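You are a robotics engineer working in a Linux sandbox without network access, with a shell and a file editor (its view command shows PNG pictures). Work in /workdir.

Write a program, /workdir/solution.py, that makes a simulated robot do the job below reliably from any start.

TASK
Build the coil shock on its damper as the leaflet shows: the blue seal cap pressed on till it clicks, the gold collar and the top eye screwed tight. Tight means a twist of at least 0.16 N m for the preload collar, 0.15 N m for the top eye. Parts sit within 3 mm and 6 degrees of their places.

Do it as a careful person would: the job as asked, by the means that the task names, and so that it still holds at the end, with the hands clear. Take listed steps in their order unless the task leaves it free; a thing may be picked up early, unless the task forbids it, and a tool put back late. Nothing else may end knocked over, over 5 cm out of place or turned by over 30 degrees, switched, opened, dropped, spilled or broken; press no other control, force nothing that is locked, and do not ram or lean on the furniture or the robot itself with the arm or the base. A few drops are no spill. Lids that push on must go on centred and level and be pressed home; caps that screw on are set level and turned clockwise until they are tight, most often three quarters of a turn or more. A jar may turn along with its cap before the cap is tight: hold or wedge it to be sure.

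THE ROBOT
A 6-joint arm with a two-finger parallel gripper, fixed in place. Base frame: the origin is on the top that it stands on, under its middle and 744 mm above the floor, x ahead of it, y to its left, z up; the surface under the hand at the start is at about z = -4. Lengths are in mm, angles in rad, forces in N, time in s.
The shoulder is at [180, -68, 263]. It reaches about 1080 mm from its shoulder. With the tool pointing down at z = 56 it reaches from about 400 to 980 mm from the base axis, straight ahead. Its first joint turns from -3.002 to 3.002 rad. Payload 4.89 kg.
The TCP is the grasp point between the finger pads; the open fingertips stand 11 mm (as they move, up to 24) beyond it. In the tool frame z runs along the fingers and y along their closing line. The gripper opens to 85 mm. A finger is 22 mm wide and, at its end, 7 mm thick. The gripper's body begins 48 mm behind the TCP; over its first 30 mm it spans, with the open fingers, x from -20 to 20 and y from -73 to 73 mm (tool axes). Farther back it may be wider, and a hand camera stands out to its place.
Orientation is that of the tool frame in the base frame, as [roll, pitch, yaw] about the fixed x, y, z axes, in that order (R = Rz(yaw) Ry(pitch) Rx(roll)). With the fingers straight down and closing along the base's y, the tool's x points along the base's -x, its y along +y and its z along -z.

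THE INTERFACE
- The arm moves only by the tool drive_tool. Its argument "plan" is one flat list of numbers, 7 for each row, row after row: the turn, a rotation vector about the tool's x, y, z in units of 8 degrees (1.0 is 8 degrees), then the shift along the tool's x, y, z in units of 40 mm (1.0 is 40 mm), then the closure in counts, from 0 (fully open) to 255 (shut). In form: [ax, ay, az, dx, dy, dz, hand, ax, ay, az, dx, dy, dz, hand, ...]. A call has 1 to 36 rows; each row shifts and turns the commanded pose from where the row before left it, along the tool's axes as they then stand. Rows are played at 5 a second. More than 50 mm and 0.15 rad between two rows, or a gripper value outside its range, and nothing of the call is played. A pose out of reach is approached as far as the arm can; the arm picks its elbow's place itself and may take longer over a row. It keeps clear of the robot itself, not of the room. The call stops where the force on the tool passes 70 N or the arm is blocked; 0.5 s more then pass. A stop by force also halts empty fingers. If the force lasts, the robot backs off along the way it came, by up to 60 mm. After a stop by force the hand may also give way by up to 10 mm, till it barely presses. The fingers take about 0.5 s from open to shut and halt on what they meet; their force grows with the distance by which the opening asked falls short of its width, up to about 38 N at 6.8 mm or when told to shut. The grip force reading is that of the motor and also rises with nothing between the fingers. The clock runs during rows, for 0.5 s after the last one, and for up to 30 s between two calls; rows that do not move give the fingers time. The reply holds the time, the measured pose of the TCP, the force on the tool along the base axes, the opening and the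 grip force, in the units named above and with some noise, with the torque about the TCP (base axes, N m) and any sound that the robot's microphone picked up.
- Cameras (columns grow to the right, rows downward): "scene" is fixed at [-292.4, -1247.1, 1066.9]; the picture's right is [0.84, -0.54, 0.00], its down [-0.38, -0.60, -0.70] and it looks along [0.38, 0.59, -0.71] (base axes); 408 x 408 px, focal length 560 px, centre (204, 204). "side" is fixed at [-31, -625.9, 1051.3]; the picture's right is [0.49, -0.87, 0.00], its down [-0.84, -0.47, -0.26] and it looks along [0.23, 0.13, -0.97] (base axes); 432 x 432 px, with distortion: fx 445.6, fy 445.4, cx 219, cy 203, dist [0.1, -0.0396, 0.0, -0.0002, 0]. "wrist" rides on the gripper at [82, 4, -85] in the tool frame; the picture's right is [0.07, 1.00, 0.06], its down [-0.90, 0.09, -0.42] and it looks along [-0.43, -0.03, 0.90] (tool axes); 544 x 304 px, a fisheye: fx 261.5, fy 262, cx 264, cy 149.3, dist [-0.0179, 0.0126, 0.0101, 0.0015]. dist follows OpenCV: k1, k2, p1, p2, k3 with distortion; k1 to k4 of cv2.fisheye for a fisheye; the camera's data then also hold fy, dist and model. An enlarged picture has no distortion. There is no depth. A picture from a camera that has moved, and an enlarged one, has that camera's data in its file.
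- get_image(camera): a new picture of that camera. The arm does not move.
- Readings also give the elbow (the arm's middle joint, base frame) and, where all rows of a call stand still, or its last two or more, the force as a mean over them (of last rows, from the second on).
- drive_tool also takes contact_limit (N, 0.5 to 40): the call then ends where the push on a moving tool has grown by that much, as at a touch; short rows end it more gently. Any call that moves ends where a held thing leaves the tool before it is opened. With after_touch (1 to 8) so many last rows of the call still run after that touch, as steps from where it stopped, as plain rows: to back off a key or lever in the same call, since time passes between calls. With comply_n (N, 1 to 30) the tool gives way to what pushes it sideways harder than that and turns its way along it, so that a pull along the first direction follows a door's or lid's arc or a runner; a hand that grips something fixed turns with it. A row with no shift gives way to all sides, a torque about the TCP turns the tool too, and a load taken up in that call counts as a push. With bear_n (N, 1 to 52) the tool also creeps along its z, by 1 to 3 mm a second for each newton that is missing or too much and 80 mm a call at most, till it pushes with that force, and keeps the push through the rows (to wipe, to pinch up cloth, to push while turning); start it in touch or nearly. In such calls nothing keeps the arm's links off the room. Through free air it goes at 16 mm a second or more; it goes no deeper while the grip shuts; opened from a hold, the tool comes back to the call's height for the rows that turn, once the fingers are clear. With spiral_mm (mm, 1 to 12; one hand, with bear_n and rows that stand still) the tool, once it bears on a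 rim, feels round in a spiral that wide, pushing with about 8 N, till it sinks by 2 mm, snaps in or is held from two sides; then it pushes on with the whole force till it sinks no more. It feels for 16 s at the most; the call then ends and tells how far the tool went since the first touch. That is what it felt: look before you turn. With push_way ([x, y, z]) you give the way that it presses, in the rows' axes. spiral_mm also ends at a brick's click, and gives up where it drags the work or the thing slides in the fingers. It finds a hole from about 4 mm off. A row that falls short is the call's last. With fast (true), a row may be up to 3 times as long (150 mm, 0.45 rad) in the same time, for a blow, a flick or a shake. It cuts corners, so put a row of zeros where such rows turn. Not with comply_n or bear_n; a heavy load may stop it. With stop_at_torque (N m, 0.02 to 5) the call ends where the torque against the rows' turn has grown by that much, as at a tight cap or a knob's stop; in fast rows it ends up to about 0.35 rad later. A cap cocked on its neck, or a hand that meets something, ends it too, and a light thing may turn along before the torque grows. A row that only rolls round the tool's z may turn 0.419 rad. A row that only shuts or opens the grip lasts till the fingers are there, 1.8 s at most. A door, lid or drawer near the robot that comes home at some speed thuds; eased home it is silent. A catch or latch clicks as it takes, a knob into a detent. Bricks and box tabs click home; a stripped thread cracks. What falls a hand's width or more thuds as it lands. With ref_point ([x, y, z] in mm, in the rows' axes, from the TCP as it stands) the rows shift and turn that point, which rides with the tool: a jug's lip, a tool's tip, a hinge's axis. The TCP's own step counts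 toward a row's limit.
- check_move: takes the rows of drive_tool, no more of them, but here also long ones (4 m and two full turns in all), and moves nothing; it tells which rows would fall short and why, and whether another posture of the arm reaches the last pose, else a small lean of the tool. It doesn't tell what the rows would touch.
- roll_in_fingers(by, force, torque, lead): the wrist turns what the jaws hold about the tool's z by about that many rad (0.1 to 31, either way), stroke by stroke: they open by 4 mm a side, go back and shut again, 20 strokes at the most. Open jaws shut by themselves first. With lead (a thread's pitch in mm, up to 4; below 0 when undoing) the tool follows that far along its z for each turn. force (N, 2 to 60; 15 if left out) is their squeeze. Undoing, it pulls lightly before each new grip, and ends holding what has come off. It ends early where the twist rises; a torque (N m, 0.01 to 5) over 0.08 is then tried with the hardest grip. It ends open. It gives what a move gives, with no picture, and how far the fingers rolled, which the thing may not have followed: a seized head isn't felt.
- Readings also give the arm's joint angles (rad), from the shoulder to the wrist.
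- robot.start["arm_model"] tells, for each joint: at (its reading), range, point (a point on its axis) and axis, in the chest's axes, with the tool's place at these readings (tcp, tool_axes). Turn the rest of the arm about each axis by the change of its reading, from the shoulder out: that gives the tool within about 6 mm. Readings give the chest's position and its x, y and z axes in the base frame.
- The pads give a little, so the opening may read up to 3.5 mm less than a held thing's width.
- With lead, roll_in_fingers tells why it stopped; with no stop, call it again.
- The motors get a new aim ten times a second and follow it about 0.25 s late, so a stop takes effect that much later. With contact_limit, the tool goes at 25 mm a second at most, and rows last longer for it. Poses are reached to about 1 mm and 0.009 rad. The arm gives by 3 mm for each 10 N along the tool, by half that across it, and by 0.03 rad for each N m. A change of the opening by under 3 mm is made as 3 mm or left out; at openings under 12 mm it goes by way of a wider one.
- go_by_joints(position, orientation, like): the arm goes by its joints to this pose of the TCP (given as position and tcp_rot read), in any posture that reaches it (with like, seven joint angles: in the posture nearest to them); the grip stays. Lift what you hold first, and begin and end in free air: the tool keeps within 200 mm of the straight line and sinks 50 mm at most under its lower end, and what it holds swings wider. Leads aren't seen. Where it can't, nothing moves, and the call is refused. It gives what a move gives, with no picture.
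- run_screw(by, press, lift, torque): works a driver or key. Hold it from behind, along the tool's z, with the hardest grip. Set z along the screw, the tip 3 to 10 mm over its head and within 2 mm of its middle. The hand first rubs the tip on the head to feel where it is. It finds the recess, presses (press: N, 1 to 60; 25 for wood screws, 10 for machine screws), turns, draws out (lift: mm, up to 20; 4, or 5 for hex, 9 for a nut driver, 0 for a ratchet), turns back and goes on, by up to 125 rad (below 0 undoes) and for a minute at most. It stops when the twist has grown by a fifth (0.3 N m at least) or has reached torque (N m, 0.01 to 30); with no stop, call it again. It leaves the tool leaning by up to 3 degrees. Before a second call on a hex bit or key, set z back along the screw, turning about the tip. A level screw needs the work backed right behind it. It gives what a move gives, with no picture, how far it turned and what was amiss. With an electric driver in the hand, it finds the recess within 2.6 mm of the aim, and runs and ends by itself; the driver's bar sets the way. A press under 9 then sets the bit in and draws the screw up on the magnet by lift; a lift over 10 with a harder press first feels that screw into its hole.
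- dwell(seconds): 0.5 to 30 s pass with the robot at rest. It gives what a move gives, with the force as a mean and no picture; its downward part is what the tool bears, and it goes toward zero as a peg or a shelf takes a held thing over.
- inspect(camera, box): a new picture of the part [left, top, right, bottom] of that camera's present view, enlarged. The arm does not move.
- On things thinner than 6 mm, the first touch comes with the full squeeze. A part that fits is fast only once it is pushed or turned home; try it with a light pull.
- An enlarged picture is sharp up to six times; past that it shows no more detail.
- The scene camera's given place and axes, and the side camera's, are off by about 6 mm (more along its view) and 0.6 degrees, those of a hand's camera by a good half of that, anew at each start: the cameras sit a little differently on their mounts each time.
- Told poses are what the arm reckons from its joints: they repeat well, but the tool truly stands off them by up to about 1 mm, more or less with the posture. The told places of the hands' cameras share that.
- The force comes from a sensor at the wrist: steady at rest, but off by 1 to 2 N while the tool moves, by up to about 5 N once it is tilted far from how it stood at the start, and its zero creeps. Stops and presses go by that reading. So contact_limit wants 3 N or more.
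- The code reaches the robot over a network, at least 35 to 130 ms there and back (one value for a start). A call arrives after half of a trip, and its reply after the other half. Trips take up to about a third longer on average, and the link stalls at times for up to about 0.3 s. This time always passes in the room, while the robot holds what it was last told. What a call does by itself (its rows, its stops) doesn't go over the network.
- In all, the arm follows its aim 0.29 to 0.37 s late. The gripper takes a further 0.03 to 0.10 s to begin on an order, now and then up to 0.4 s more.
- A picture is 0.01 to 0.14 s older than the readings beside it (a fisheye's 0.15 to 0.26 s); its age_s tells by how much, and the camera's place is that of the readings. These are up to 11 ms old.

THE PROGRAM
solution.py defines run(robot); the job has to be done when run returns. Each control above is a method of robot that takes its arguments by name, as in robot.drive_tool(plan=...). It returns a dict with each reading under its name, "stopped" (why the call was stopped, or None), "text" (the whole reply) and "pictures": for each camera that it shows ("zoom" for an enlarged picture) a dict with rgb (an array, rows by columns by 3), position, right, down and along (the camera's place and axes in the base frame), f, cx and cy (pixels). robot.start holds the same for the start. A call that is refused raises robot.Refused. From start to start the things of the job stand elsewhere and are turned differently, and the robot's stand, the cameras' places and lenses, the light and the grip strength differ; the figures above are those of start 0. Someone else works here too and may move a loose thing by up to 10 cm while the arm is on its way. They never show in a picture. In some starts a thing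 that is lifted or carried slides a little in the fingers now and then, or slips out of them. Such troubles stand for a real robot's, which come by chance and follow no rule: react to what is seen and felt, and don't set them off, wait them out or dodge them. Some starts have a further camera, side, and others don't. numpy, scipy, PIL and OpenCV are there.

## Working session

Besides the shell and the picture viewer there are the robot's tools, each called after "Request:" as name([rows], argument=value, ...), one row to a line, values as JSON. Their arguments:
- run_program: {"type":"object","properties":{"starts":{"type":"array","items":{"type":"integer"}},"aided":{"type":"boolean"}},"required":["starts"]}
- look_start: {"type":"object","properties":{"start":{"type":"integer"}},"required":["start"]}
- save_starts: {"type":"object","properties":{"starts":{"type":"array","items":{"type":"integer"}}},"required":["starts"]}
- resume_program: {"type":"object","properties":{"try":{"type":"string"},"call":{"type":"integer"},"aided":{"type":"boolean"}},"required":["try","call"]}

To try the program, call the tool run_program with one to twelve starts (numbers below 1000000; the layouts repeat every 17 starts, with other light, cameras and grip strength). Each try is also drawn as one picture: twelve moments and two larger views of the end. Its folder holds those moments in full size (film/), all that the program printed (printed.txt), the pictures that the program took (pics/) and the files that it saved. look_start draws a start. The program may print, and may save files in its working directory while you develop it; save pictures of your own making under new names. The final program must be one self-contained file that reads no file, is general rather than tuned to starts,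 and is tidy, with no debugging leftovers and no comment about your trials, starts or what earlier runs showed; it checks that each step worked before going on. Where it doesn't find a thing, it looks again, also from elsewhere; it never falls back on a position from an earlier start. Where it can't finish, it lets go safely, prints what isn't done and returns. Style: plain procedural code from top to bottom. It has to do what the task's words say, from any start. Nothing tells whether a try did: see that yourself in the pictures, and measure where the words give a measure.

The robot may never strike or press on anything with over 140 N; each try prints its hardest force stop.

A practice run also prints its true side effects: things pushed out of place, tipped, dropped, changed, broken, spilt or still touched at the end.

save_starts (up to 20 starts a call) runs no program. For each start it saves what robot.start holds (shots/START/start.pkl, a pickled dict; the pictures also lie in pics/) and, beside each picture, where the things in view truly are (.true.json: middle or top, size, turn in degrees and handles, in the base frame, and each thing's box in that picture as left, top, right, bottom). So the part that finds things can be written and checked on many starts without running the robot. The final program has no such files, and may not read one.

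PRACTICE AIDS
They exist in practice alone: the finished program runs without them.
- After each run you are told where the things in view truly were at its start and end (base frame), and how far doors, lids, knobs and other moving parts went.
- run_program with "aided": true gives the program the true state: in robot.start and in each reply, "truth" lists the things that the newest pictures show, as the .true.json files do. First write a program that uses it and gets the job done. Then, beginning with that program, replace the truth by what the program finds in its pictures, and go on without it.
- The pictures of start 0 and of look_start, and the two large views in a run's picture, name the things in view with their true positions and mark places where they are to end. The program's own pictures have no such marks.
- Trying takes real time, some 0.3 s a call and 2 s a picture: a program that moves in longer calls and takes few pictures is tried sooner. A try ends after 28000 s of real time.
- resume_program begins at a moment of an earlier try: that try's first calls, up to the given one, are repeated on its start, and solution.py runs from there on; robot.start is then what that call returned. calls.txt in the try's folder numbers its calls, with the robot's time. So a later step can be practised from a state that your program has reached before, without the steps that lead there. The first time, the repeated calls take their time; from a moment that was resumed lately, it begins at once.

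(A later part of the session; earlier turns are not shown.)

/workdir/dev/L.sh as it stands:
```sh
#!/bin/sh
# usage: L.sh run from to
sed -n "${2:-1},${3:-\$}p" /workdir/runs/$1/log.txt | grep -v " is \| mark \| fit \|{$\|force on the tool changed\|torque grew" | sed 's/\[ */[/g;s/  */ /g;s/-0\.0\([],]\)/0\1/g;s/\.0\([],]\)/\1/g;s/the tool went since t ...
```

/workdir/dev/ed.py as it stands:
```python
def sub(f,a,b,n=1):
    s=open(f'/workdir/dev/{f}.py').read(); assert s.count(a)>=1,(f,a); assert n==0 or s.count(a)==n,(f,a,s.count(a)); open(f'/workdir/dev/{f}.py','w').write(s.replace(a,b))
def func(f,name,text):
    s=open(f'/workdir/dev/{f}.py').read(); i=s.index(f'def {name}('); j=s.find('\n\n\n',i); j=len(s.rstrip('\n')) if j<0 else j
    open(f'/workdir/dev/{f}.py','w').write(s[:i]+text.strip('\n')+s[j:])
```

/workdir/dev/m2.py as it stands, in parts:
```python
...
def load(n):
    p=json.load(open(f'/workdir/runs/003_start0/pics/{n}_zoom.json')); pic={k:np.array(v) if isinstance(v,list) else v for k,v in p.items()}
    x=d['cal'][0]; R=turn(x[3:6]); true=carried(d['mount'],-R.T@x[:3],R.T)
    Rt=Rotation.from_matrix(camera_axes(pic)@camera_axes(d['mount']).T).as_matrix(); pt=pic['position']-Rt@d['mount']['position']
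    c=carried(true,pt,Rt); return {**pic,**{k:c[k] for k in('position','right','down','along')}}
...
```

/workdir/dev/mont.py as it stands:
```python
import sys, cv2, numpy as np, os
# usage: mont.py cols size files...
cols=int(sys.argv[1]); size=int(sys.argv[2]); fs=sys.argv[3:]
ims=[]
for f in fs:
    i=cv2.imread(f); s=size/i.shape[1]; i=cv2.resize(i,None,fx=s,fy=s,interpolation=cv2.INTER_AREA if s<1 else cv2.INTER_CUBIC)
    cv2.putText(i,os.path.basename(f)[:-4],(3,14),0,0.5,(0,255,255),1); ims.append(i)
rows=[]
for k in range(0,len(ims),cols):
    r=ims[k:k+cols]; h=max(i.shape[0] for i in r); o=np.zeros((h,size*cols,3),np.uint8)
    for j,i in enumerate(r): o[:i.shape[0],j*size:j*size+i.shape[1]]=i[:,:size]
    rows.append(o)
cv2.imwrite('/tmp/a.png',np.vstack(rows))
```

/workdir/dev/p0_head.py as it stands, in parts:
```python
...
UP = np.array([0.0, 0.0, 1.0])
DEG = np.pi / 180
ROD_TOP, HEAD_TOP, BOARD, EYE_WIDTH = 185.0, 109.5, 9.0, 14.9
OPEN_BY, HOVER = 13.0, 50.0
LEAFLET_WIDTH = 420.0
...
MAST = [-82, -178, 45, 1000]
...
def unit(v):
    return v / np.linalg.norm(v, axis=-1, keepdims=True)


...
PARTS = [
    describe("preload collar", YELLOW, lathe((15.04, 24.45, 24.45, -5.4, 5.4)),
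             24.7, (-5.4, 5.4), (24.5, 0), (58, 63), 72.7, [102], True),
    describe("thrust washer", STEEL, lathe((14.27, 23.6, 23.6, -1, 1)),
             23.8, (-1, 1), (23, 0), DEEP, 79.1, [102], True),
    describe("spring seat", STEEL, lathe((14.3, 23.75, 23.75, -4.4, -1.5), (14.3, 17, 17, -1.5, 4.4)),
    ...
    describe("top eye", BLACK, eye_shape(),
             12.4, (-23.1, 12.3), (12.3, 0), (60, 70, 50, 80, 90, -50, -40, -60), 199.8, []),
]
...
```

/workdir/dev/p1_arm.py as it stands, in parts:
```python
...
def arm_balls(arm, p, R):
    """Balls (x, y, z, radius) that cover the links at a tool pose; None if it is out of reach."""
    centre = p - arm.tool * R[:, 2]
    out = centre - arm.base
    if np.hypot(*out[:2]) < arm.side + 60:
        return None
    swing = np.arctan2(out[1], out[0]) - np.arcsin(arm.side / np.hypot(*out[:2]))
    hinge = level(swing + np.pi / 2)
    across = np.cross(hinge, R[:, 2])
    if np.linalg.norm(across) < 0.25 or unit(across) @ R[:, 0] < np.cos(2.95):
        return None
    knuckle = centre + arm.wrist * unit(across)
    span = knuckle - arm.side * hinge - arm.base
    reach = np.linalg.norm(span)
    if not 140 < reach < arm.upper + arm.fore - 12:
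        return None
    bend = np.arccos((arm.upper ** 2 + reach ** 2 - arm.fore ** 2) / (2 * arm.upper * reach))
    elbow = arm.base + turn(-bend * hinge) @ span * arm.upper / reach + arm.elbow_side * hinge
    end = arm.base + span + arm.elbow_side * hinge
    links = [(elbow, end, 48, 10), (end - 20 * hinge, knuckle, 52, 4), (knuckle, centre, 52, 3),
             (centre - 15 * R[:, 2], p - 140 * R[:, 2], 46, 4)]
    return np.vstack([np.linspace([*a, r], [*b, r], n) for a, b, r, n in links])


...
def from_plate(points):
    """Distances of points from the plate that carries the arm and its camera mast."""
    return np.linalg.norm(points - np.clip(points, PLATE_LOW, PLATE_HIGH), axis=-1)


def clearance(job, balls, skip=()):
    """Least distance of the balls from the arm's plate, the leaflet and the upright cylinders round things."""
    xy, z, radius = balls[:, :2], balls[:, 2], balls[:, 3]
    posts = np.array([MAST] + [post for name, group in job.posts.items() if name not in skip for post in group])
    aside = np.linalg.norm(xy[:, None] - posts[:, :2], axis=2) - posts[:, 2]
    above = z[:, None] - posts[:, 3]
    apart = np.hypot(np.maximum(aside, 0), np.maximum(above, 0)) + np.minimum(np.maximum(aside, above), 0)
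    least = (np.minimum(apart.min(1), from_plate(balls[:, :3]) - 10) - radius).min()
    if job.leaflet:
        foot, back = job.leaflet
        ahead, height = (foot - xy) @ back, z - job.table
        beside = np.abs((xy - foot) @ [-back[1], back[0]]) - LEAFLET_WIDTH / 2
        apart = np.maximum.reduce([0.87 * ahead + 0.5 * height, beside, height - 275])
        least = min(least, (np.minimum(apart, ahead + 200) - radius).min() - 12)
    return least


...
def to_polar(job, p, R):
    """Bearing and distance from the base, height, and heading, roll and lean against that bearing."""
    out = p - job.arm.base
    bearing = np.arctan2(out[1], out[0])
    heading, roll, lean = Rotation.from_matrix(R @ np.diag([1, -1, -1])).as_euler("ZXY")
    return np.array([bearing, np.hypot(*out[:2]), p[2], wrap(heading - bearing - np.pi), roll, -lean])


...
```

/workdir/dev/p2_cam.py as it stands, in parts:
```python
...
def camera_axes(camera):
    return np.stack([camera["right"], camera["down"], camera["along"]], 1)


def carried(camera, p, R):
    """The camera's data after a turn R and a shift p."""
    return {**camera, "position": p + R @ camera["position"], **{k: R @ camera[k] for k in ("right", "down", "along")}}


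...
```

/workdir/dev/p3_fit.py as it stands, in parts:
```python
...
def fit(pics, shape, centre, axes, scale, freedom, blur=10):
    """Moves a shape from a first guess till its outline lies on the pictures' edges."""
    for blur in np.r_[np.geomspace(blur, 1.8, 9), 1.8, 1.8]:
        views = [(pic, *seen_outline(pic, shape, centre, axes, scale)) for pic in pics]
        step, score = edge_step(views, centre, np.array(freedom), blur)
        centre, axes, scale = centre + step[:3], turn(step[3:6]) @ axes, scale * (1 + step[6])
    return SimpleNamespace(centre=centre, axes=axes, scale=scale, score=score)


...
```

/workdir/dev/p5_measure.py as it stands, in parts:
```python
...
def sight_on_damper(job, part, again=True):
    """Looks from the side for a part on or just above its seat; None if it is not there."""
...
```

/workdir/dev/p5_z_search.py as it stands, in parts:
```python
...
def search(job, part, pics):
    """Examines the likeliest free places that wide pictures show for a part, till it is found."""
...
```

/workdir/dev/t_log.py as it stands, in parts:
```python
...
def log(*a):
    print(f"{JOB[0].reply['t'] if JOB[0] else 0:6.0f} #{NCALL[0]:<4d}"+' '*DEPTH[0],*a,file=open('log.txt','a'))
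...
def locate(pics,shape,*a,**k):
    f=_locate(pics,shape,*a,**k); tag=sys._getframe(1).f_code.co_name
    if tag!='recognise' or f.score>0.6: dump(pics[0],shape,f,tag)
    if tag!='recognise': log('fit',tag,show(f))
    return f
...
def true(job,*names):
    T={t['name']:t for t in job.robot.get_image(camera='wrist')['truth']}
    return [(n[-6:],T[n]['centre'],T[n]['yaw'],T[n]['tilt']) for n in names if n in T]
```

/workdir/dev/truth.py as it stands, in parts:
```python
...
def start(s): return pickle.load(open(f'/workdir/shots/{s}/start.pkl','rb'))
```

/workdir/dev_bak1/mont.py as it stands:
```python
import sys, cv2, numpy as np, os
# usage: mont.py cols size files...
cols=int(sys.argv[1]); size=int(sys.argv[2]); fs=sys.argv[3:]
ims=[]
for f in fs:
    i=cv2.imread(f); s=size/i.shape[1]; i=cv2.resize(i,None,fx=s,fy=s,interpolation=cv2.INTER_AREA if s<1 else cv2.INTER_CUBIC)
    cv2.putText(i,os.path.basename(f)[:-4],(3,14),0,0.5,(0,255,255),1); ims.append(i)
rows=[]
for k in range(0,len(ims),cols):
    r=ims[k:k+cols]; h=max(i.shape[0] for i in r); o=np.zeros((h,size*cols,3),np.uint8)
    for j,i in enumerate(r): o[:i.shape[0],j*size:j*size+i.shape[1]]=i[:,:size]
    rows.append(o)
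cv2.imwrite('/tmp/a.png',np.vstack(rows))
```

View /tmp/a.png

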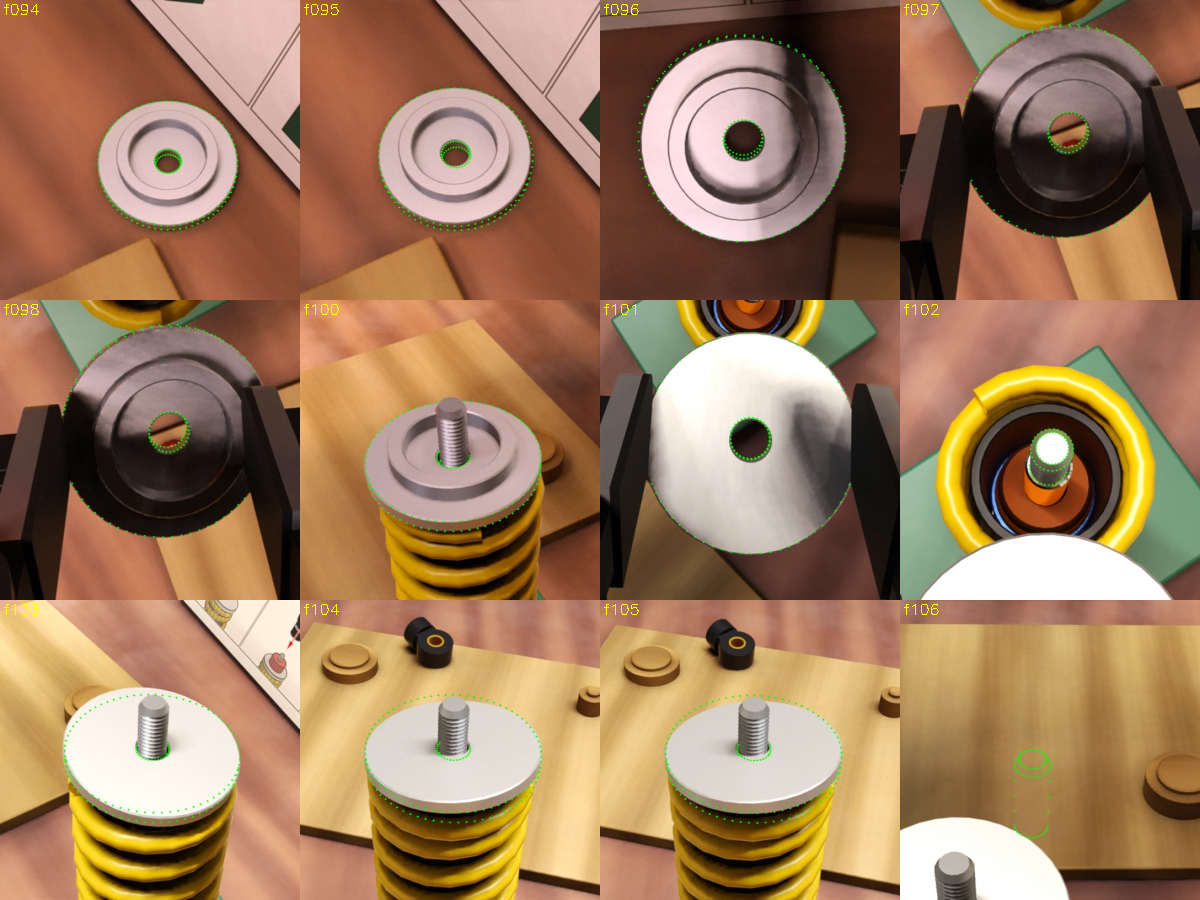

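```bash
cd /workdir && for s in 40 43 45; do grep -A4 "forearm" runs/032_start$s/log.txt | grep "forearm\|twist " | sed 's/\[ */[/g;s/  */ /g' | cut -c1-190; grep -B1 "forearm" runs/032_start$s/log.txt | head -1; done; grep -l forearm runs/*/log.txt; grep -h "} wring" runs/032_*/log.txt | awk '{printf "%s ",$6}'; sed -n 1,12p runs/032_start40/calls.txt; python3 - <<'E'
import pickle
s=pickle.load(open('/workdir/shots/6/start.pkl','rb'))
print(s['arm_model']); print(s['chest position'],s['joint angles'],s['elbow'])
E
```

```text
 341 #195 ! stopped in row 2: the arm was blocked (forearm on something outside); the commanded pose i [346.4 -443.8 101.6] [-1.8, -3.2, -3.3] 62.8
   338 #194   sight_collar  76.81 -> 77.08 
 298 #162 ! stopped in row 2: the arm was blocked (forearm on something outside); the commanded pose i [237.1 -482.2 99.4] [0.6, -1.6, 2.4] 52.1
 314 #171 twist 4.08 1.50 0.28 -> True head -88 lean 58 gap 52.1
 451 #245 ! stopped in row 33: the arm was blocked (forearm on something outside); the commanded pose [244.1 -485.1 98.1] [-3.7, 2.1, -1.1] 66.8
 474 #260 twist 4.08 1.50 0.28 -> True head -88 lean 58 gap 52.1
   294 #159   sight_collar  78.69 -> 79.82 
 389 #216 ! stopped in row 35: the arm was blocked (forearm on something outside); the commanded pose [394.1 -356.9 90.3] [-0.2, -0.1, 0.5] 65.1
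 392 #219 ! stopped in row 2: the arm was blocked (forearm on something outside); the commanded pose i [396.7 -352.1 88.3] [-0.4, 0.6, -0.1] 65.1
 428 #245 ! stopped in row 10: the arm was blocked (forearm on something outside); the commanded pose [392.9 -349. 101.9] [0.0, -0.3, -1.0] 65.1
 435 #252 ! stopped in row 1: the arm was blocked (forearm on something outside); the commanded pose i [396.4 -352.3 88. ] [2.8, -0.6, -2.6] 52.3
 451 #261 twist 4.08 1.50 0.28 -> True head -105 lean 58 gap 51.1
 462 #266 ! stopped in row 2: the arm was blocked (forearm on something outside); the commanded pose i [391.8 -352.3 103.8] [-0.6, 0.2, -0.7] 65.5
   380 #213   twist  4.08 1.50 0.28 -> True head -92 lean 58 gap 50.7
runs/026_start41/log.txt
runs/032_start40/log.txt
runs/032_start43/log.txt
runs/032_start45/log.txt
0.12 0.45 0.67 0.31 0.32 0.42 0.38 0.34 0.35 0.31 0.32 0.24 0.55 0.77 0.26 0.50 0.52 0.36 0.35 0.46 0.51 0.33 0.37 0.52 0.73 0.32 0.35 0.48 0.51 0.47 0.59 0.57 0.59 0.34 0.32 0.26 -0.07 0.14 0.65 0.40 0.33 0.31 1 0.2 s check_move
2 5.0 s drive_tool
3 5.1 s get_image
4 5.2 s check_move
5 8.2 s drive_tool
6 8.3 s get_image
7 8.4 s check_move
8 11.4 s drive_tool
9 11.6 s get_image
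10 12.0 s check_move
11 15.1 s drive_tool
12 15.2 s inspect
{'at': [-0.76672, 0.0185, 0.0, 2.00591, 2.02458, 1.57149, -0.7648], 'range': [[-2.96706, 2.96706], [-1.65806, 1.95477], [0.0, 0.0], [0.03491, 2.86234], [-1.15192, 4.76475], [-2.96706, 2.96706], [-3.05433, 3.05433]], 'point': [[60.0, 0.0, 0.0], [155.7, 99.4, 0.0], [155.7, 99.4, 0.0], [70.5, -0.4, 425.0], [324.3, -244.9, 253.2], [412.4, -153.4, 253.2], [484.4, -222.8, 153.2]], 'axis': [[0.0, 0.0, 1.0], [0.6938, 0.7202, 0.0], [0.0, 0.0, 0.0], [0.6938, 0.7202, 0.0], [-0.6938, -0.7202, 0.0], [-0.7202, 0.6938, -0.0002], [-0.0003, -0.0006, -1.0]], 'slides': [False, False, False, False, False, False, False], 'tcp': [484.3, -222.9, 11.1], 'tool_axes': [[-1.0, 0.0019, 0.0003], [0.0019, 1.0, -0.0006], [-0.0003, -0.0006, -1.0]]}
[-0.0, 0.1, 263.0] [-0.766, 0.019, 0.0, 2.005, 2.025, 1.571, -0.764] [71.2, 0.0, 688.0]
```

```bash
cd /workdir && cat > /tmp/q.py <<'E'
exec(open('/workdir/dev/lib.py').read())
import json,os
for s,calls in ((40,[194]),(43,[159,246]),(45,[217,246,263])):
    J=pickle.load(open(f'runs/032_start{s}/job_0.pkl','rb')); job=SimpleNamespace(**J)
    print(s,'leaf',job.leaflet,'damper',job.damper)
    fs=sorted(os.listdir(f'runs/032_start{s}/pics'))
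    for c in calls:
        f=[x for x in fs if x.endswith('json') and int(x[:3])>=c][0]
        cam={k:np.array(v) for k,v in json.load(open(f'runs/032_start{s}/pics/{f}')).items()}
        R=camera_axes(cam)@camera_axes(job.told_mount).T; p=cam['position']-R@job.told_mount['position']
        L=arm_balls(job.arm,p,R)
        foot,back=job.leaflet; xy,z,radius=L[:,:2],L[:,2],L[:,3]
        ahead, height = (foot - xy) @ back, z - job.table
        beside = np.abs((xy - foot) @ [-back[1], back[0]]) - LEAFLET_WIDTH / 2
        d = np.maximum.reduce([0.87 * ahead + 0.5 * height, beside, height - 275])-radius
        print(f,p,to_polar(job,p,R)[3:]/DEG,'leaf',d.argmin(),d.min().round(),'plate',(from_plate(L[:,:3])-radius).argmin(),(from_plate(L[:,:3])-radius).min().round(),L[[0,9,13,16],:3].round().tolist())
E
python3 /tmp/q.py; grep -h "leaflet" runs/032_start4[035]/printed.txt | head -3; for s in 6 9 11; do python3 -c "
import json,glob
for f in glob.glob('/workdir/shots/$s/pics/*.true.json'):
    for t in json.load(open(f)):
        if 'leaf' in t['name']: print(t['centre'],t['yaw'],t['size'])
"|head -1; done
```

```text
40 leaf (array([ 539.85, -336.31]), array([0.96, 0.28])) damper [ 344.91 -451.83   -5.68]
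194_zoom.json [ 344.11 -440.96   84.76] [128.17  -0.05  58.16] leaf 13 132.0 plate 10 58.0 [[260.0, -256.0, 537.0], [265.0, -263.0, 145.0], [367.0, -187.0, 145.0], [411.0, -247.0, 212.0]]
43 leaf (array([ 442.76, -446.26]), array([0.99, 0.1 ])) damper [ 232.9  -489.6    -1.96]
176_zoom.json [ 162.99 -565.45   98.05] [-50.68  -0.13  61.74] leaf 20 368.0 plate 4 348.0 [[-12.0, -332.0, 518.0], [-87.0, -648.0, 298.0], [37.0, -678.0, 298.0], [25.0, -728.0, 213.0]]
246_zoom.json [ 240.75 -479.97   94.86] [133.4   -0.04  57.76] leaf 13 126.0 plate 10 21.0 [[191.0, -291.0, 544.0], [187.0, -282.0, 152.0], [304.0, -232.0, 152.0], [330.0, -296.0, 224.0]]
45 leaf (array([ 608.52, -277.33]), array([0.99, 0.1 ])) damper [ 395.15 -360.95   -5.86]
229_zoom.json [ 389.86 -353.45   91.03] [141.25  -0.04  58.15] leaf 20 232.0 plate 10 28.0 [[290.0, -244.0, 525.0], [239.0, -188.0, 140.0], [333.0, -103.0, 140.0], [375.0, -148.0, 219.0]]
251_zoom.json [ 393.86 -356.9    90.44] [123.     0.57  58.36] leaf 16 193.0 plate 10 90.0 [[301.0, -202.0, 549.0], [298.0, -200.0, 157.0], [382.0, -104.0, 157.0], [442.0, -157.0, 217.0]]
268_zoom.json [ 467.91 -435.87   88.94] [-0.38 -0.05 61.65] leaf 16 78.0 plate 0 321.0 [[279.0, -319.0, 438.0], [480.0, -622.0, 292.0], [586.0, -552.0, 292.0], [612.0, -592.0, 204.0]]Traceback (most recent call last):
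  File "<string>", line 5, in <module>
    if 'leaf' in t['name']: print(t['centre'],t['yaw'],t['size'])
                 ~^^^^^^^^
TypeError: string indices must be integers, not 'str'
Traceback (most recent call last):
  File "<string>", line 5, in <module>
    if 'leaf' in t['name']: print(t['centre'],t['yaw'],t['size'])
                 ~^^^^^^^^
TypeError: string indices must be integers, not 'str'
Traceback (most recent call last):
  File "<string>", line 5, in <module>
    if 'leaf' in t['name']: print(t['centre'],t['yaw'],t['size'])
                 ~^^^^^^^^
TypeError: string indices must be integers, not 'str'
```

```bash
cd /workdir && cat >> /tmp/q.py <<'E'
        o=[]
        for k,v in job.posts.items():
            if len(v):
                j=SimpleNamespace(posts={k:v},leaflet=None); o.append((round(min(np.hypot(np.maximum(np.hypot(*(L[:,:2]-q[:2]).T)-q[2],0),np.maximum(L[:,2]-q[3],0)).min()-50 for q in np.array(v))),k,np.round(v[-1]).tolist()))
        print('    ',sorted(o)[:2])
E
python3 /tmp/q.py | grep -v zoom; grep -n "" runs/032_start45/log.txt | sed -n '/ 380 #213/,/ 470 /p' | sed 's/\[ */[/g;s/  */ /g' | cut -c1-170 | head -50; ls runs/032_start45/film
```

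```text
40 leaf (array([ 539.85, -336.31]), array([0.96, 0.28])) damper [ 344.91 -451.83   -5.68]
     [(11, 'coil spring', [365.0, -169.0, 24.0, 84.0]), (74, 'rod', [345.0, -452.0, 5.0, 181.0])]
43 leaf (array([ 442.76, -446.26]), array([0.99, 0.1 ])) damper [ 232.9  -489.6    -1.96]
     [(58, 'dust sleeve', [146.0, -609.0, 19.0, 76.0]), (145, 'bump washer', [191.0, -760.0, 14.0, 23.0])]
     [(11, 'coil spring', [266.0, -203.0, 26.0, 95.0]), (75, 'rod', [233.0, -490.0, 5.0, 200.0])]
45 leaf (array([ 608.52, -277.33]), array([0.99, 0.1 ])) damper [ 395.15 -360.95   -5.86]
     [(22, 'coil spring', [339.0, -198.0, 26.0, 88.0]), (72, 'rod', [395.0, -361.0, 5.0, 191.0])]
     [(20, 'coil spring', [339.0, -198.0, 26.0, 88.0]), (68, 'rod', [395.0, -361.0, 5.0, 191.0])]
     [(36, 'dust sleeve', [571.0, -508.0, 18.0, 70.0]), (90, 'spring seat', [552.0, -595.0, 25.0, 22.0])]
130: 380 #213 twist 4.08 1.50 0.28 -> True head -92 lean 58 gap 50.7
131: 389 #216 ! stopped in row 35: the arm was blocked (forearm on something outside); the commanded pose [394.1 -356.9 90.3] [-0.2, -0.1, 0.5] 65.1
132: 389 #217 fit sight_collar <[394.8 -360. -5.9] ax[0.0, 0.0, 1.0] score=0.66 f039>
133: 389 #217 fit fit_on_damper <[395. -359.8 73.8] ax[0.0, 0.0, 1.0] score=0.70 f040>
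134: 389 #217 sight_collar 75.06 -> 74.78 
135: 392 #219 ! stopped in row 2: the arm was blocked (forearm on something outside); the commanded pose i [396.7 -352.1 88.3] [-0.4, 0.6, -0.1] 65.1
136: 392 #219 free_hand preload collar the hand was stopped while lining up {
137: 396 #222 } free_hand -> None head 116 lean 58 gap 78.4
138: 398 #223 sight_on_damper preload collar {
139: 408 #233 fit fit_on_damper <[395.4 -360. 72. ] ax[0.0, -0.0, 1.0] score=0.66 f041>
140: 408 #233 } sight_on_damper -> <[395.4 -360. 72. ] ax[0.0, -0.0, 1.0] score=0.66 height=73.16 f041> TRUE [395.0, -360.0, 73.0] yaw -4.0 tilt 0
141: 408 #233 screw_tight preload collar <[395.4 -360. 72. ] ax[0.0, -0.0, 1.0] score=0.66 height=73.16 f041> {
142: 425 #243 reach_in [-7.2 0. 14.3] 73.16 1.01 .. -> None head 74 lean 58 gap 65.1
143: 428 #245 ! stopped in row 10: the arm was blocked (forearm on something outside); the commanded pose [392.9 -349. 101.9] [0.0, -0.3, -1.0] 65.1
144: 428 #246 fit sight_collar <[395.1 -360.3 -5.9] ax[0.0, 0.0, 1.0] score=0.68 f042>
145: 428 #246 fit fit_on_damper <[395.2 -359.9 73.9] ax[0.0, 0.0, 1.0] score=0.70 f043>
146: 428 #246 sight_collar 73.16 -> 74.91 
147: 435 #252 ! stopped in row 1: the arm was blocked (forearm on something outside); the commanded pose i [396.4 -352.3 88. ] [2.8, -0.6, -2.6] 52.3
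148: 451 #261 twist 4.08 1.50 0.28 -> True head -105 lean 58 gap 51.1
149: 460 #265 fit sight_collar <[394.7 -360. -5.9] ax[0.0, 0.0, 1.0] score=0.66 f044>
150: 460 #265 fit fit_on_damper <[394.8 -359.9 72.5] ax[0.0, 0.0, 1.0] score=0.72 f045>
151: 460 #265 sight_collar 73.94 -> 73.56 
152: 462 #266 ! stopped in row 2: the arm was blocked (forearm on something outside); the commanded pose i [391.8 -352.3 103.8] [-0.6, 0.2, -0.7] 65.5
153: 462 #266 free_hand preload collar the hand was stopped while lining up {
154: 466 #269 } free_hand -> None head 121 lean 59 gap 78.8
155: 468 #270 sight_on_damper preload collar {
156: 478 #280 fit fit_on_damper <[395.3 -359.9 71.4] ax[0.0, 0.0, 1.0] score=0.74 f046>
157: 478 #280 } sight_on_damper -> <[395.3 -359.9 71.4] ax[0.0, 0.0, 1.0] score=0.74 height=72.57 f046> TRUE [395.0, -360.0, 72.0] yaw 128.0 tilt 0
158: 478 #280 screw_tight preload collar <[395.3 -359.9 71.4] ax[0.0, 0.0, 1.0] score=0.74 height=72.57 f046> {
159: 495 #290 reach_in [-7.2 0. 14.3] 72.57 1.01 .. -> None head 74 lean 58 gap 65.1
160: 498 #293 fit sight_collar <[394.8 -360.2 -5.9] ax[0.0, 0.0, 1.0] score=0.67 f047>
161: 498 #293 fit fit_on_damper <[394.9 -360.2 71.8] ax[0.0, 0.0, 1.0] score=0.72 f048>
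162: 498 #293 sight_collar 72.57 -> 72.95 
163: 510 #302 ! stopped in row 4: the torque grew by the amount asked; the commanded pose is now the measu [404.1 -355.9 86.5] [0.3, 2.2, 0.8] 50.7
164: 510 #302 twist 4.08 1.50 0.28 -> False head 69 lean 58 gap 50.7
165: 512 #303 wring preload collar 52.18 {
166: 513 #304 twist_felt -> 0.15 
167: 516 #308 twist_felt -> 0.61 
168: 519 #310 twist_felt -> 0.15 
169: 519 #310 } wring -> 0.47 head 68 lean 58 gap 65.1
170: 519 #310 wring preload collar 52.18 {
171: 520 #311 twist_felt -> 0.15 
172: 524 #315 twist_felt -> 0.69 
173: 526 #317 twist_felt -> 0.09 
174: 526 #317 } wring -> 0.59 head 67 lean 58 gap 65.1
175: 529 #319 } screw_tight -> None head 61 lean 58 gap 78.4
176: 529 #319 sight_on_damper preload collar {
177: 533 #322 fit fit_on_damper <[394.9 -360.2 71.4] ax[-0.0, 0.0, 1.0] score=0.71 f049>
178: 533 #322 } sight_on_damper -> <[394.9 -360.2 71.4] ax[-0.0, 0.0, 1.0] score=0.71 height=72.59 f049> TRUE [394.0, -360.0, 72.0] yaw 99.0 tilt 0
179: 533 #322 === INSTALL 1 thrust washer real 736 cpu 75
00_0s.png
01_43s.png
02_97s.png
03_150s.png
04_216s.png
05_306s.png
06_420s.png
07_576s.png
08_792s.png
09_928s.png
10_1086s.png
11_1234s.png
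```

```bash
cd /workdir && for s in 34 37 38 39 40 42 43 44 45 49 50; do echo "$s: $(grep -v '^t \|not found\|not on its\|no room to take the top' runs/032_start$s/printed.txt | sed 's/.*: the part left the fingers/&/;s/ the / /g' | tr '\n' ';' | cut -c1-420)"; done; for s in 37 39 40; do n=$(grep -n "INSTALL 1 " runs/032_start$s/log.txt | cut -d: -f1); m=$(grep -n "INSTALL 3 " runs/032_start$s/log.txt | cut -d: -f1); W=150 dev/L.sh 032_start$s $n $m | grep "examine\|left\|pick_up"; echo; done;  n=$(grep -n "INSTALL 3 " runs/032_start50/log.txt | cut -d: -f1); dev/L.sh 032_start50 $n $((n+22))
```

```text
34: The coil shock is built.;
37: thrust washer: part left fingers;spring retainer: part left fingers;spring retainer: there is no room to take spring retainer;spring retainer: part left fingers;rebound ring: rebound ring does not go onto damper;Stopped: rebound ring could not be fitted. Not done: rebound ring, top eye.;
38: The coil shock is built.;
39: thrust washer: part left fingers;spring retainer: spring retainer sat fast on its peg;spring retainer: spring retainer sat fast on its peg;spring retainer: part left fingers;spring retainer: spring retainer is not on damper;Stopped: spring retainer could not be fitted. Not done: spring retainer, rebound ring, top eye.;
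40: preload collar: hand was stopped while lining up;spring seat: part left fingers;rebound ring: part left fingers;top eye: arm was stopped on its way;top eye: arm was stopped on its way;top eye: arm was stopped on its way;top eye: arm was stopped on its way;The coil shock is built.;
42: thrust washer: thrust washer sat fast on its peg;The coil shock is built.;
43: The coil shock is built.;
44: seal cap: hand was stopped while lining up;Stopped: coil spring could not be fitted. Not done: coil spring, spring retainer, rebound ring, top eye.;
45: preload collar: hand was stopped while lining up;preload collar: hand was stopped while lining up;spring retainer: part left fingers;Stopped: top eye could not be fitted. Not done: top eye.;
49: The coil shock is built.;
50: preload collar: part left fingers;seal cap: there is no room to take seal cap;spring retainer: fingers missed spring retainer;The coil shock is built.;
 444 #279 } examine -> <[88.3 345.2 18. ] ax[0, 0, 1] score=0.79 merit=0.92 f046> TRUE [89, 345, 17] yaw 94.0 tilt 0
 486 #310 } examine -> <[88.3 343. 19.2] ax[0, 0, 1] score=0.80 merit=0.94 f048> TRUE [89, 343, 19] yaw 96.0 tilt 5
 517 #328 } pick_up -> <[-8.1 0. 18.5] ax[0.81, 0, -0.59]> head -45 lean 54 gap 48.1
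 555 #356 } examine -> <[1.6 752.1 18.2] ax[0, 0, 1] score=0.82 merit=0.93 f055> TRUE [2, 753, 17] yaw -51.0 tilt 0
 578 #374 } pick_up -> <[-10.9 0. 22.1] ax[0.81, -0.01, -0.59]> head 56 lean 54 gap 34.7

 472 #306 } examine -> <[344.5 -367.5 16.4] ax[0, 0, 1] score=0.77 merit=0.91 f046> TRUE [344, -368, 17] yaw 83.0 tilt 0
 512 #334 } examine -> None TRUE [354, -369, 18] yaw 106.0 tilt 10
 526 #344 } examine -> <[354.8 -368.5 18.6] ax[0.18, -0.02, 0.98] score=0.74 merit=0.88 f048> TRUE [354, -369, 18] yaw 106.0 tilt 10
 560 #364 } pick_up -> <[-8.2 -0. 17.9] ax[0.81, 0, -0.59]> head -134 lean 44 gap 46.1
 600 #392 } examine -> <[91.7 -693.6 9.4] ax[0, 0, 1] score=0.84 merit=0.97 f055> TRUE [92, -694, 8] yaw 57.0 tilt 0
 626 #409 } pick_up -> <[-10.9 0. 22.3] ax[0.81, 0, -0.59]> head 49 lean 54 gap 34.4

 563 #358 } examine -> <[403.2 -289.1 15.2] ax[0, 0, 1] score=0.84 merit=0.92 f049> TRUE [402, -289, 15] yaw 100.0 tilt 0
 594 #383 } pick_up -> <[-9.2 -0. 17.2] ax[0.81, 0, -0.59]> head -7 lean 54 gap 46.0
 632 #410 } examine -> <[463.5 -705.5 15.8] ax[0, 0, 1] score=0.85 merit=0.98 f055> TRUE [463, -706, 14] yaw -16.0 tilt 0
 670 #436 } pick_up -> <[-10.4 0. 21.4] ax[0.81, -0.01, -0.58]> head 77 lean 54 gap 33.6
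 684 #446 } examine -> None TRUE [463, -706, 14] yaw -16.0 tilt 0
 695 #456 } examine -> <[451. -454.2 -1.7] ax[-0.01, 0, -1] score=0.86 merit=0.99 f058> TRUE [463, -706, 14] yaw -16.0 tilt 0
 726 #474 } pick_up -> <[6.3 0. 20.9] ax[-0.5, 0.01, -0.86]> head -149 lean -31 gap 46.0
 744 #484 } examine -> None TRUE [472, -471, -2] yaw -69.0 tilt 0
 758 #494 } examine -> <[473.4 -472.1 -1.1] ax[0, 0, 1] score=0.89 merit=1.02 f060> TRUE [472, -471, -2] yaw -69.0 tilt 0
 783 #511 } pick_up -> <[-10.8 0. 22.3] ax[0.81, 0, -0.58]> head -7 lean 54 gap 34.4

 685 #504 === INSTALL 3 seal cap real 876 cpu 84
 691 #508 } examine -> <[396.4 -130.5 12.5] ax[0, 0, 1] score=0.88 merit=1.03 f065> TRUE [397, -130, 13] yaw -12.0 tilt 0
 693 #509 } free_hand -> None head -92 lean 0 gap 84.8
 695 #513 } examine -> <[396.3 -130.6 12.7] ax[0, 0, 1] score=0.87 merit=1.02 f066> TRUE [397, -130, 13] yaw -12.0 tilt 0
 702 #515 hover seal cap <[396.3 -130.6 12.7] ax[0, 0, 1] score=0.87 merit=1.02 f066> -> [.. 7.15 0.70] head 25 lean 40 gap 84.8
 723 #533 } pick_up -> <[-7.4 0. 21.5] ax[0.64, 0, -0.77]> head 25 lean 40 gap 28.8
 728 #535 carry_to_rod seal cap <[-7.4 0. 21.5] ax[0.64, 0, -0.77]> 0 -> None head 0 lean 40 gap 28.3
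 728 #536 } sight_held -> <[-6.9 -0. 22. ] ax[0.73, 0, -0.69] score=0.85 f069> head 0 lean 40 gap 28.3
 728 #537 sight_rod -> True [196.5 -404.3 -1.5]
```

```bash
cd /workdir && cat > dev/stats.py <<'E'
import glob,re,sys,numpy as np
exec(open('/workdir/dev/lib.py').read())
L={};H={};S={}
for f in sorted(sum([glob.glob(f'/workdir/runs/{p}*/log.txt') for p in sys.argv[1:]],[])):
    k=None
    for l in open(f):
        m=re.search(r'INSTALL (\d+)',l)
        if m: k=int(m[1])
        m=re.search(r'lower_onto_rod -> True landed (\S+)',l)
        if m: L.setdefault(k,[]).append(float(m[1]))
        m=re.search(r'} sight_on_damper.*score=(\S+) height=(\S+)',l)
        if m and k is not None: H.setdefault(k,[]).append(float(m[2])-PARTS[k].rest); S.setdefault(k,[]).append(float(m[1]))
for k in range(11):
    print(PARTS[k].name,'landed',' '.join(f'{v:.1f}' for v in sorted(L.get(k,[]))))
    print('   seen',' '.join(f'{v:.1f}' for v in sorted(H.get(k,[]))),'| score',np.percentile(S.get(k,[0]),[0,25,50]))
E
python3 dev/stats.py 026 032
```

```text
preload collar landed -2.5 -2.3 -2.2 -2.0 -1.4 -1.2 -1.1 -0.9 -0.9 -0.9 -0.7 0.7 0.7 1.0
   seen -1.1 -1.1 -0.9 -0.8 -0.4 -0.3 -0.1 -0.1 -0.1 -0.1 0.1 0.2 0.2 0.4 0.5 0.5 2.9 4.0 4.1 4.1 4.3 4.5 4.7 5.0 5.5 5.5 5.5 5.7 5.9 6.0 6.4 6.4 | score [0.58 0.68 0.7 ]
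thrust washer landed -0.1 0.7 1.2 1.4 1.6 1.9 2.1 2.1 2.6 2.6 2.9 3.2 3.3 4.1
   seen -1.2 -1.1 -0.9 -0.8 -0.7 -0.5 -0.5 -0.4 -0.2 -0.2 -0.1 0.0 0.1 0.2 | score [0.67 0.74 0.79]
spring seat landed -1.7 -1.3 -1.2 -0.5 -0.1 -0.1 0.1 0.2 0.5 0.9 1.0 2.3 2.3 3.6
   seen -0.8 -0.5 -0.5 -0.3 -0.1 -0.1 -0.1 -0.0 -0.0 0.1 0.2 0.3 0.4 0.5 | score [0.78 0.82 0.83]
seal cap landed -2.7 -2.2 -1.4 -1.4 -0.9 0.1 1.1 1.3 1.4 1.8 2.1 2.4 4.0
   seen 0.1 0.1 0.1 0.1 0.2 0.2 0.2 0.3 0.3 0.4 0.5 0.7 0.7 0.7 0.8 1.0 1.0 1.0 1.2 1.2 1.2 1.4 1.5 1.5 1.5 1.7 1.8 1.9 | score [0.74 0.77 0.79]
bump washer landed 1.9 2.0 2.1 2.2 2.2 2.3 2.6 3.2 3.3 3.5 3.7 3.7 4.2 4.3
   seen -0.2 0.0 0.1 0.2 0.2 0.4 0.4 0.5 0.6 0.6 0.7 0.9 1.2 1.3 | score [0.72 0.79 0.81]
bump stop landed -1.8 -0.2 -0.2 -0.2 0.1 0.5 0.8 0.9 1.1 1.1 1.3 1.5 1.7 1.7
   seen -0.1 -0.0 0.0 0.1 0.2 0.2 0.4 0.5 0.6 0.6 0.7 0.8 0.9 1.0 | score [0.65 0.69 0.7 ]
dust sleeve landed -0.4 -0.3 -0.2 -0.1 -0.1 0.1 0.1 0.1 0.1 0.3 0.7 0.7 1.2 2.0
   seen -0.6 -0.2 -0.0 -0.0 0.0 0.0 0.2 0.2 0.2 0.2 0.3 0.4 0.4 0.6 | score [0.87 0.88 0.89]
coil spring landed -1.2 -1.1 -0.9 -0.7 -0.6 -0.3 -0.2 -0.1 -0.1 1.7 1.8 2.2 3.7
   seen -0.5 -0.3 -0.2 -0.2 -0.1 -0.1 -0.0 0.1 0.1 0.2 0.3 0.4 0.6 | score [0.74 0.77 0.79]
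spring retainer landed -0.6 0.1 0.1 0.6 1.0 1.1 2.5 3.9 3.9 4.3 4.5
   seen -0.0 0.0 0.2 0.3 0.4 0.4 0.5 0.7 0.8 0.9 2.5 | score [0.46 0.61 0.84]
rebound ring landed -1.2 0.0 0.2 0.4 0.6 1.2 1.5 1.9 4.1 4.3 4.4
   seen -0.2 -0.1 0.1 0.3 0.3 0.3 0.6 0.8 1.1 1.8 4.9 5.1 5.1 5.1 5.1 5.2 5.2 5.3 5.5 | score [0.45 0.55 0.57]
top eye landed -0.9 -0.4 -0.4 -0.3 -0.0 0.5 0.6 2.7 3.0 3.1
   seen -0.3 -0.1 0.1 0.2 0.3 0.6 0.7 0.7 1.2 4.1 4.2 4.3 4.4 4.6 5.3 5.4 5.7 7.2 | score [0.71 0.73 0.75]
```

```bash
cd /workdir && fs=""; for s in 34 38 40 42; do n=$(grep -B1 "INSTALL 10" runs/032_start$s/log.txt | head -1 | grep -o "f[0-9][0-9][0-9]"); fs="$fs runs/032_start$s/$n.jpg"; done; python3 dev/mont.py 2 520 $fs
```

```text
(no output)
```

View /tmp/a.png

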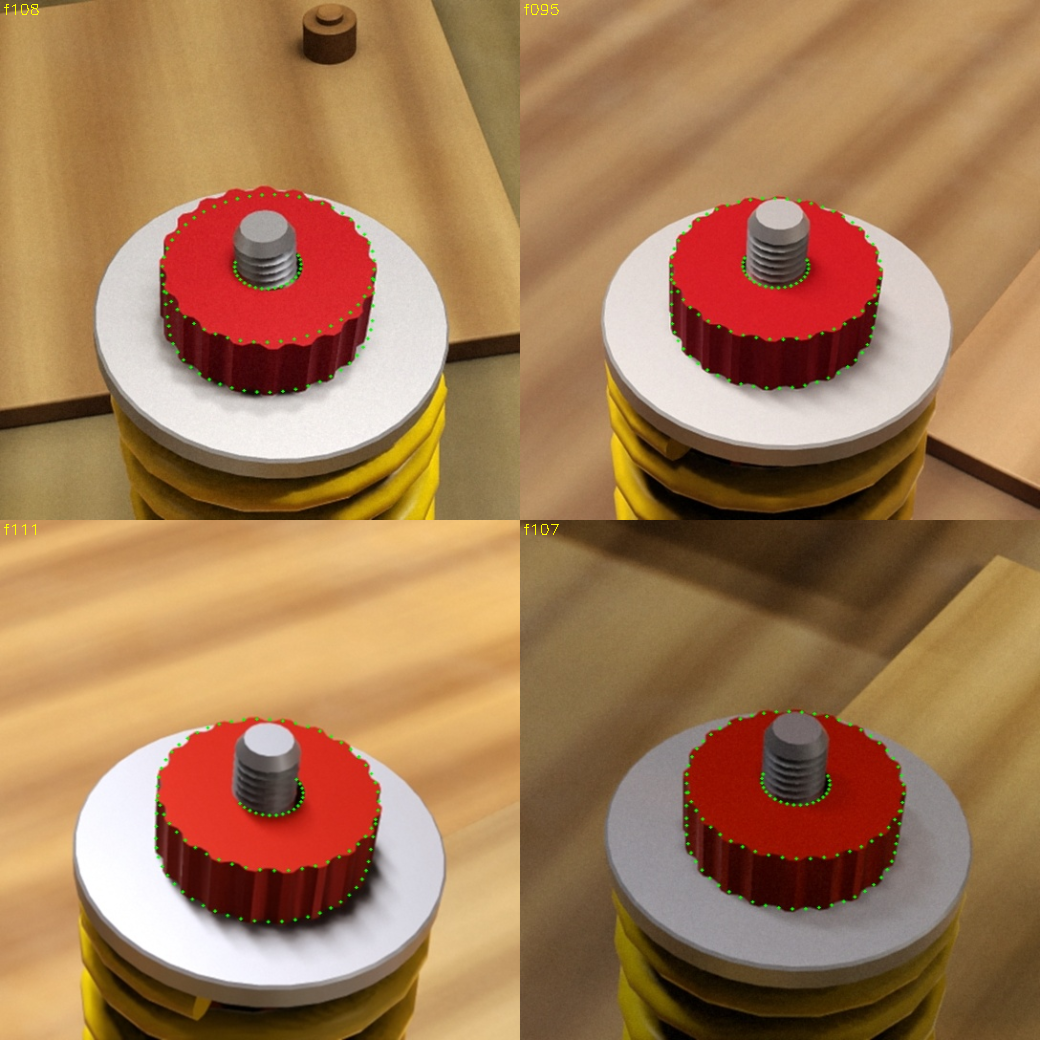

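```bash
cd /workdir && rm -rf dev_bak2 && cp -r dev dev_bak2 && cat >> dev/lib.py <<'E'

import json, re, os
def job_of(run,k=0):
    job=SimpleNamespace(**pickle.load(open(f'/workdir/runs/{run}/job_{k}.pkl','rb'))); job.done=PARTS[:k]; job.berth=0; return job
def pic_of(run,n,job,gap=85):
    f=glob.glob(f'/workdir/runs/{run}/pics/{n:03d}_*.json')[0]
    pic={k:(np.array(v) if isinstance(v,list) else v) for k,v in json.load(open(f)).items()}
    pic['rgb']=cv2.imread(f[:-4]+'png')[...,::-1].copy()
    R=Rotation.from_matrix(camera_axes(pic)@camera_axes(job.told_mount).T).as_matrix(); p=pic['position']-R@job.told_mount['position']
    cam=carried(job.mount,p,R)
    return {**pic,**{k:cam[k] for k in ('position','right','down','along')},'hand':(p,R,gap)}
def vec(s): return np.array([float(v) for v in re.findall(r'-?\d+\.?\d*',s)])
E
python3 - <<'E'
exec(open('/workdir/dev/ed.py').read())
sub('p3_fit','''    return SimpleNamespace(centre=centre, axes=axes, scale=scale, score=score)''','''    evidence = (score - 0.4) * sum(len(points) for _, points, _ in views)
    return SimpleNamespace(centre=centre, axes=axes, scale=scale, score=score, evidence=evidence)''')
E
cat > /tmp/q.py <<'E'
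exec(open('/workdir/dev/lib.py').read())
FLIP=np.diag([1,-1,-1]); out={}
for f in sorted(glob.glob('runs/032*/log.txt')+glob.glob('runs/026*/log.txt')):
    run=f.split('/')[1]; k=None
    for l in open(f):
        m=re.search(r'INSTALL (\d+)',l)
        if m: k=int(m[1])
        m=re.search(r'#(\d+) +} examine -> <(\[.*?\]) ax(\[.*?\]).*tilt (\d+)',l)
        if m and k in (2,3,5,8):
            job=job_of(run); pic=pic_of(run,int(m[1]),job); part=PARTS[k]; c=vec(m[2]); a=unit(vec(m[3]))
            x=unit(np.cross([0,1,0],a)); A=np.stack([x,np.cross(a,x),a],1)
            fr=[3,3,3,0.1,0.1,0.1,0]
            b=fit([pic],part.shape,c,A,job.scale,fr,4)
            o=locate([pic],part.shape,[(b.centre+d*UP,b.axes@FLIP) for d in (-5,0,5)],job.scale,2,fr)
            out.setdefault(part.name,[]).append(f"{run[-2:]}:{m[4]}/{a[2]:.0f} {b.score:.2f},{b.evidence:.0f}|{o.score:.2f},{o.evidence:.0f}")
for k,v in out.items(): print(k,'  '.join(v))
E
time python3 /tmp/q.py
```

```text
Traceback (most recent call last):
  File "/tmp/q.py", line 10, in <module>
    job=job_of(run); pic=pic_of(run,int(m[1]),job); part=PARTS[k]; c=vec(m[2]); a=unit(vec(m[3]))
                         ~~~~~~^^^^^^^^^^^^^^^^^^^
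  File "<string>", line 36, in pic_of
IndexError: list index out of range

real	0m0.333s
user	0m0.489s
sys	0m0.028s
```

```bash
cd /workdir && ls runs/032_start37/pics | grep json | tr '\n' ' ' | sed 's/_zoom.json//g;s/_wrist.json/w/g' | cut -c1-900; ls runs/026*/pics | wc -l
```

```text
000_scene.json 000_side.json 000w 003w 007w 010w 014 015 016 017 020 024 027 031 034 037 041 045 048 052 055 059 064 068 072 076 080 084 088 092 096 099 1007 1012 1017 1022 1027 1032 1038 103 1043 1048 108 111 133 134 160 176 197 213 234 256 272 313 317 320 349 353 372 373 394 398 401 420 421 435 440 443 455 456 487 508 512 515 540 541 569 573 576 589 590 619 623 626 642 643 673 677 680 696 697 718 723 726 743 747 750 753 756 761 765 781 782 809 813 816 832 833 865 866 884 885 906 907 932 935 938 942w 945w 948w 951 954 976 977 
735
```

```bash
cd /workdir && python3 - <<'E'
s=open('dev/lib.py').read()
s=s.replace("""    f=glob.glob(f'/workdir/runs/{run}/pics/{n:03d}_*.json')[0]
""","""    k=sum(('inspect' in l or 'get_image' in l) and int(l.split()[0])<=n for l in open(f'/workdir/runs/{run}/calls.txt'))
    f=sorted((f for f in glob.glob(f'/workdir/runs/{run}/pics/*.json') if '/000_' not in f and 'true' not in f),key=lambda f:int(f.split('/')[-1].split('_')[0]))[k-1]
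""")
open('dev/lib.py','w').write(s)
E
time python3 /tmp/q.py
```

```text
spring seat 35:0/1 0.87,127|0.70,54  36:0/1 0.85,119|0.62,39  41:0/1 0.85,121|0.69,53  34:0/1 0.86,123|0.68,50  37:0/1 0.82,113|0.68,51  38:0/1 0.87,124|0.71,55  39:0/1 0.84,117|0.71,56  40:0/1 0.85,121|0.65,46  40:0/-1 0.85,81|0.43,8  40:0/1 0.89,130|0.71,56  42:0/1 0.80,107|0.68,50  43:0/1 0.86,123|0.74,61  44:0/1 0.88,128|0.73,59  45:0/1 0.84,118|0.69,53  49:0/1 0.88,128|0.66,46  50:0/1 0.84,118|0.70,54
seal cap 35:0/1 0.86,69|0.41,2  36:0/1 0.85,68|0.41,2  41:0/1 0.85,68|0.42,4  41:0/1 0.86,70|0.42,4  34:0/1 0.78,58|0.40,0  37:0/1 0.86,70|0.42,5  38:20/1 0.85,53|0.45,10  39:0/1 0.88,73|0.45,10  40:0/1 0.87,70|0.41,2  42:0/1 0.87,71|0.43,7  43:0/1 0.88,74|0.44,8  44:0/1 0.88,73|0.43,7  44:0/1 0.84,68|0.48,18  45:0/1 0.88,73|0.41,3  49:0/1 0.86,71|0.43,7  50:0/1 0.87,71|0.41,2  50:0/1 0.87,72|0.40,1
bump stop 35:0/1 0.79,67|0.61,33  36:90/0 0.67,50|0.37,-6  36:90/0 0.71,53|0.35,-10  41:0/1 0.78,65|0.56,25  34:25/1 0.82,73|0.55,20  37:0/1 0.78,66|0.57,28  38:0/1 0.81,71|0.55,24  39:0/1 0.78,65|0.51,17  40:0/1 0.79,68|0.56,25  42:0/1 0.80,69|0.57,27  43:0/1 0.81,71|0.59,30  44:0/1 0.80,67|0.60,33  45:0/1 0.80,68|0.60,33  49:0/1 0.80,68|0.52,19  50:0/1 0.78,66|0.55,24
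spring retainer 35:0/1 0.91,76|0.43,11  36:0/1 0.88,71|0.42,7  41:0/1 0.91,75|0.45,16  41:1/1 0.89,73|0.44,14  41:180/1 0.87,70|0.83,133  41:180/1 0.85,66|0.81,129  41:180/1 0.85,67|0.83,135  41:180/1 0.87,70|0.84,137  34:0/1 0.90,74|0.43,9  37:25/1 0.88,72|0.43,8  37:180/1 0.83,64|0.86,144  37:180/1 0.84,66|0.86,144  38:0/1 0.90,75|0.43,10  39:0/1 0.90,75|0.43,10  39:2/1 0.89,73|0.43,9  39:3/1 0.89,73|0.43,8  39:27/1 0.91,73|0.43,9  40:0/1 0.88,72|0.42,8  42:0/1 0.87,70|0.42,5  43:0/1 0.87,70|0.41,4  45:0/1 0.89,73|0.43,8  45:0/1 0.90,74|0.43,9  49:0/1 0.92,77|0.44,12  50:5/1 0.89,72|0.43,8  50:0/1 0.89,73|0.43,8
real	0m12.553s
user	0m12.154s
sys	0m0.515s
```

```bash
cd /workdir && python3 - <<'E'
exec(open('/workdir/dev/ed.py').read())
sub('p0_head','DEG = np.pi / 180\n','FLIP = np.diag([1.0, -1.0, -1.0])\nDEG = np.pi / 180\n')
for f in ('p1_arm','p5_measure','p6_pick'): sub(f,'np.diag([1, -1, -1])','FLIP',0)
sub('p0_head','(60, 70, 50, 80, 90, -50, -40, -60)','(60, 70, 50, 80, 90, 100)')
sub('p1_arm','''[(elbow, end, 48, 10), (end - 20 * hinge, knuckle, 52, 4), (knuckle, centre, 52, 3),
             (centre - 15 * R[:, 2], p - 140 * R[:, 2], 46, 4)]''','''[(elbow, end, 56, 10), (end - 10 * hinge, knuckle, 72, 5), (knuckle, centre, 56, 3),
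             (centre - 15 * R[:, 2], p - 140 * R[:, 2], 48, 4)]''')
func('p1_arm','clearance','''
def distances(job, balls, skip=()):
    """Least distance of the balls from each obstacle: upright cylinders round things, the arm's plate, the leaflet."""
    x, y, z, radius = balls.T
    posts = np.array([MAST] + [post for name, group in job.posts.items() if name not in skip for post in group])
    aside, above = np.hypot(x - posts[:, :1], y - posts[:, 1:2]) - posts[:, 2:3], z - posts[:, 3:]
    apart = list(np.hypot(np.maximum(aside, 0), np.maximum(above, 0)) + np.minimum(np.maximum(aside, above), 0))
    apart.append(from_plate(balls[:, :3]) - 10)
    if job.leaflet:
        foot, back = job.leaflet
        ahead, height = (foot - balls[:, :2]) @ back, z - job.table
        beside = np.abs((foot - balls[:, :2]) @ [-back[1], back[0]]) - LEAFLET_WIDTH / 2
        sheet = np.maximum.reduce([0.87 * ahead + 0.5 * height, beside, height - 275])
        apart.append(np.minimum(sheet, np.maximum(ahead + 200, height - 400)) - 12)
    return (np.array(apart) - radius).min(1)


def clearance(job, balls, skip=()):
    return distances(job, balls, skip).min()
''')
E
grep -n "ahead + 200" -B6 -A3 dev_bak1/p1_arm.py | head -30; python3 dev/mont.py 3 408 shots/{0,3,4,13,11,14}/pics/000_scene.png
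```

```text
77-        least = (apart - radius[:, None]).min()
78-    if job.leaflet:
79-        foot, back = job.leaflet
80-        ahead, height = (foot - xy) @ back, z - job.table
81-        beside = np.abs((xy - foot) @ [-back[1], back[0]]) - LEAFLET_WIDTH / 2
82-        apart = np.maximum.reduce([0.87 * ahead + 0.5 * height, beside, height - 275])
83:        least = min(least, (np.minimum(apart, ahead + 200) - radius).min() - 12)
84-    return least
85-
86-
```

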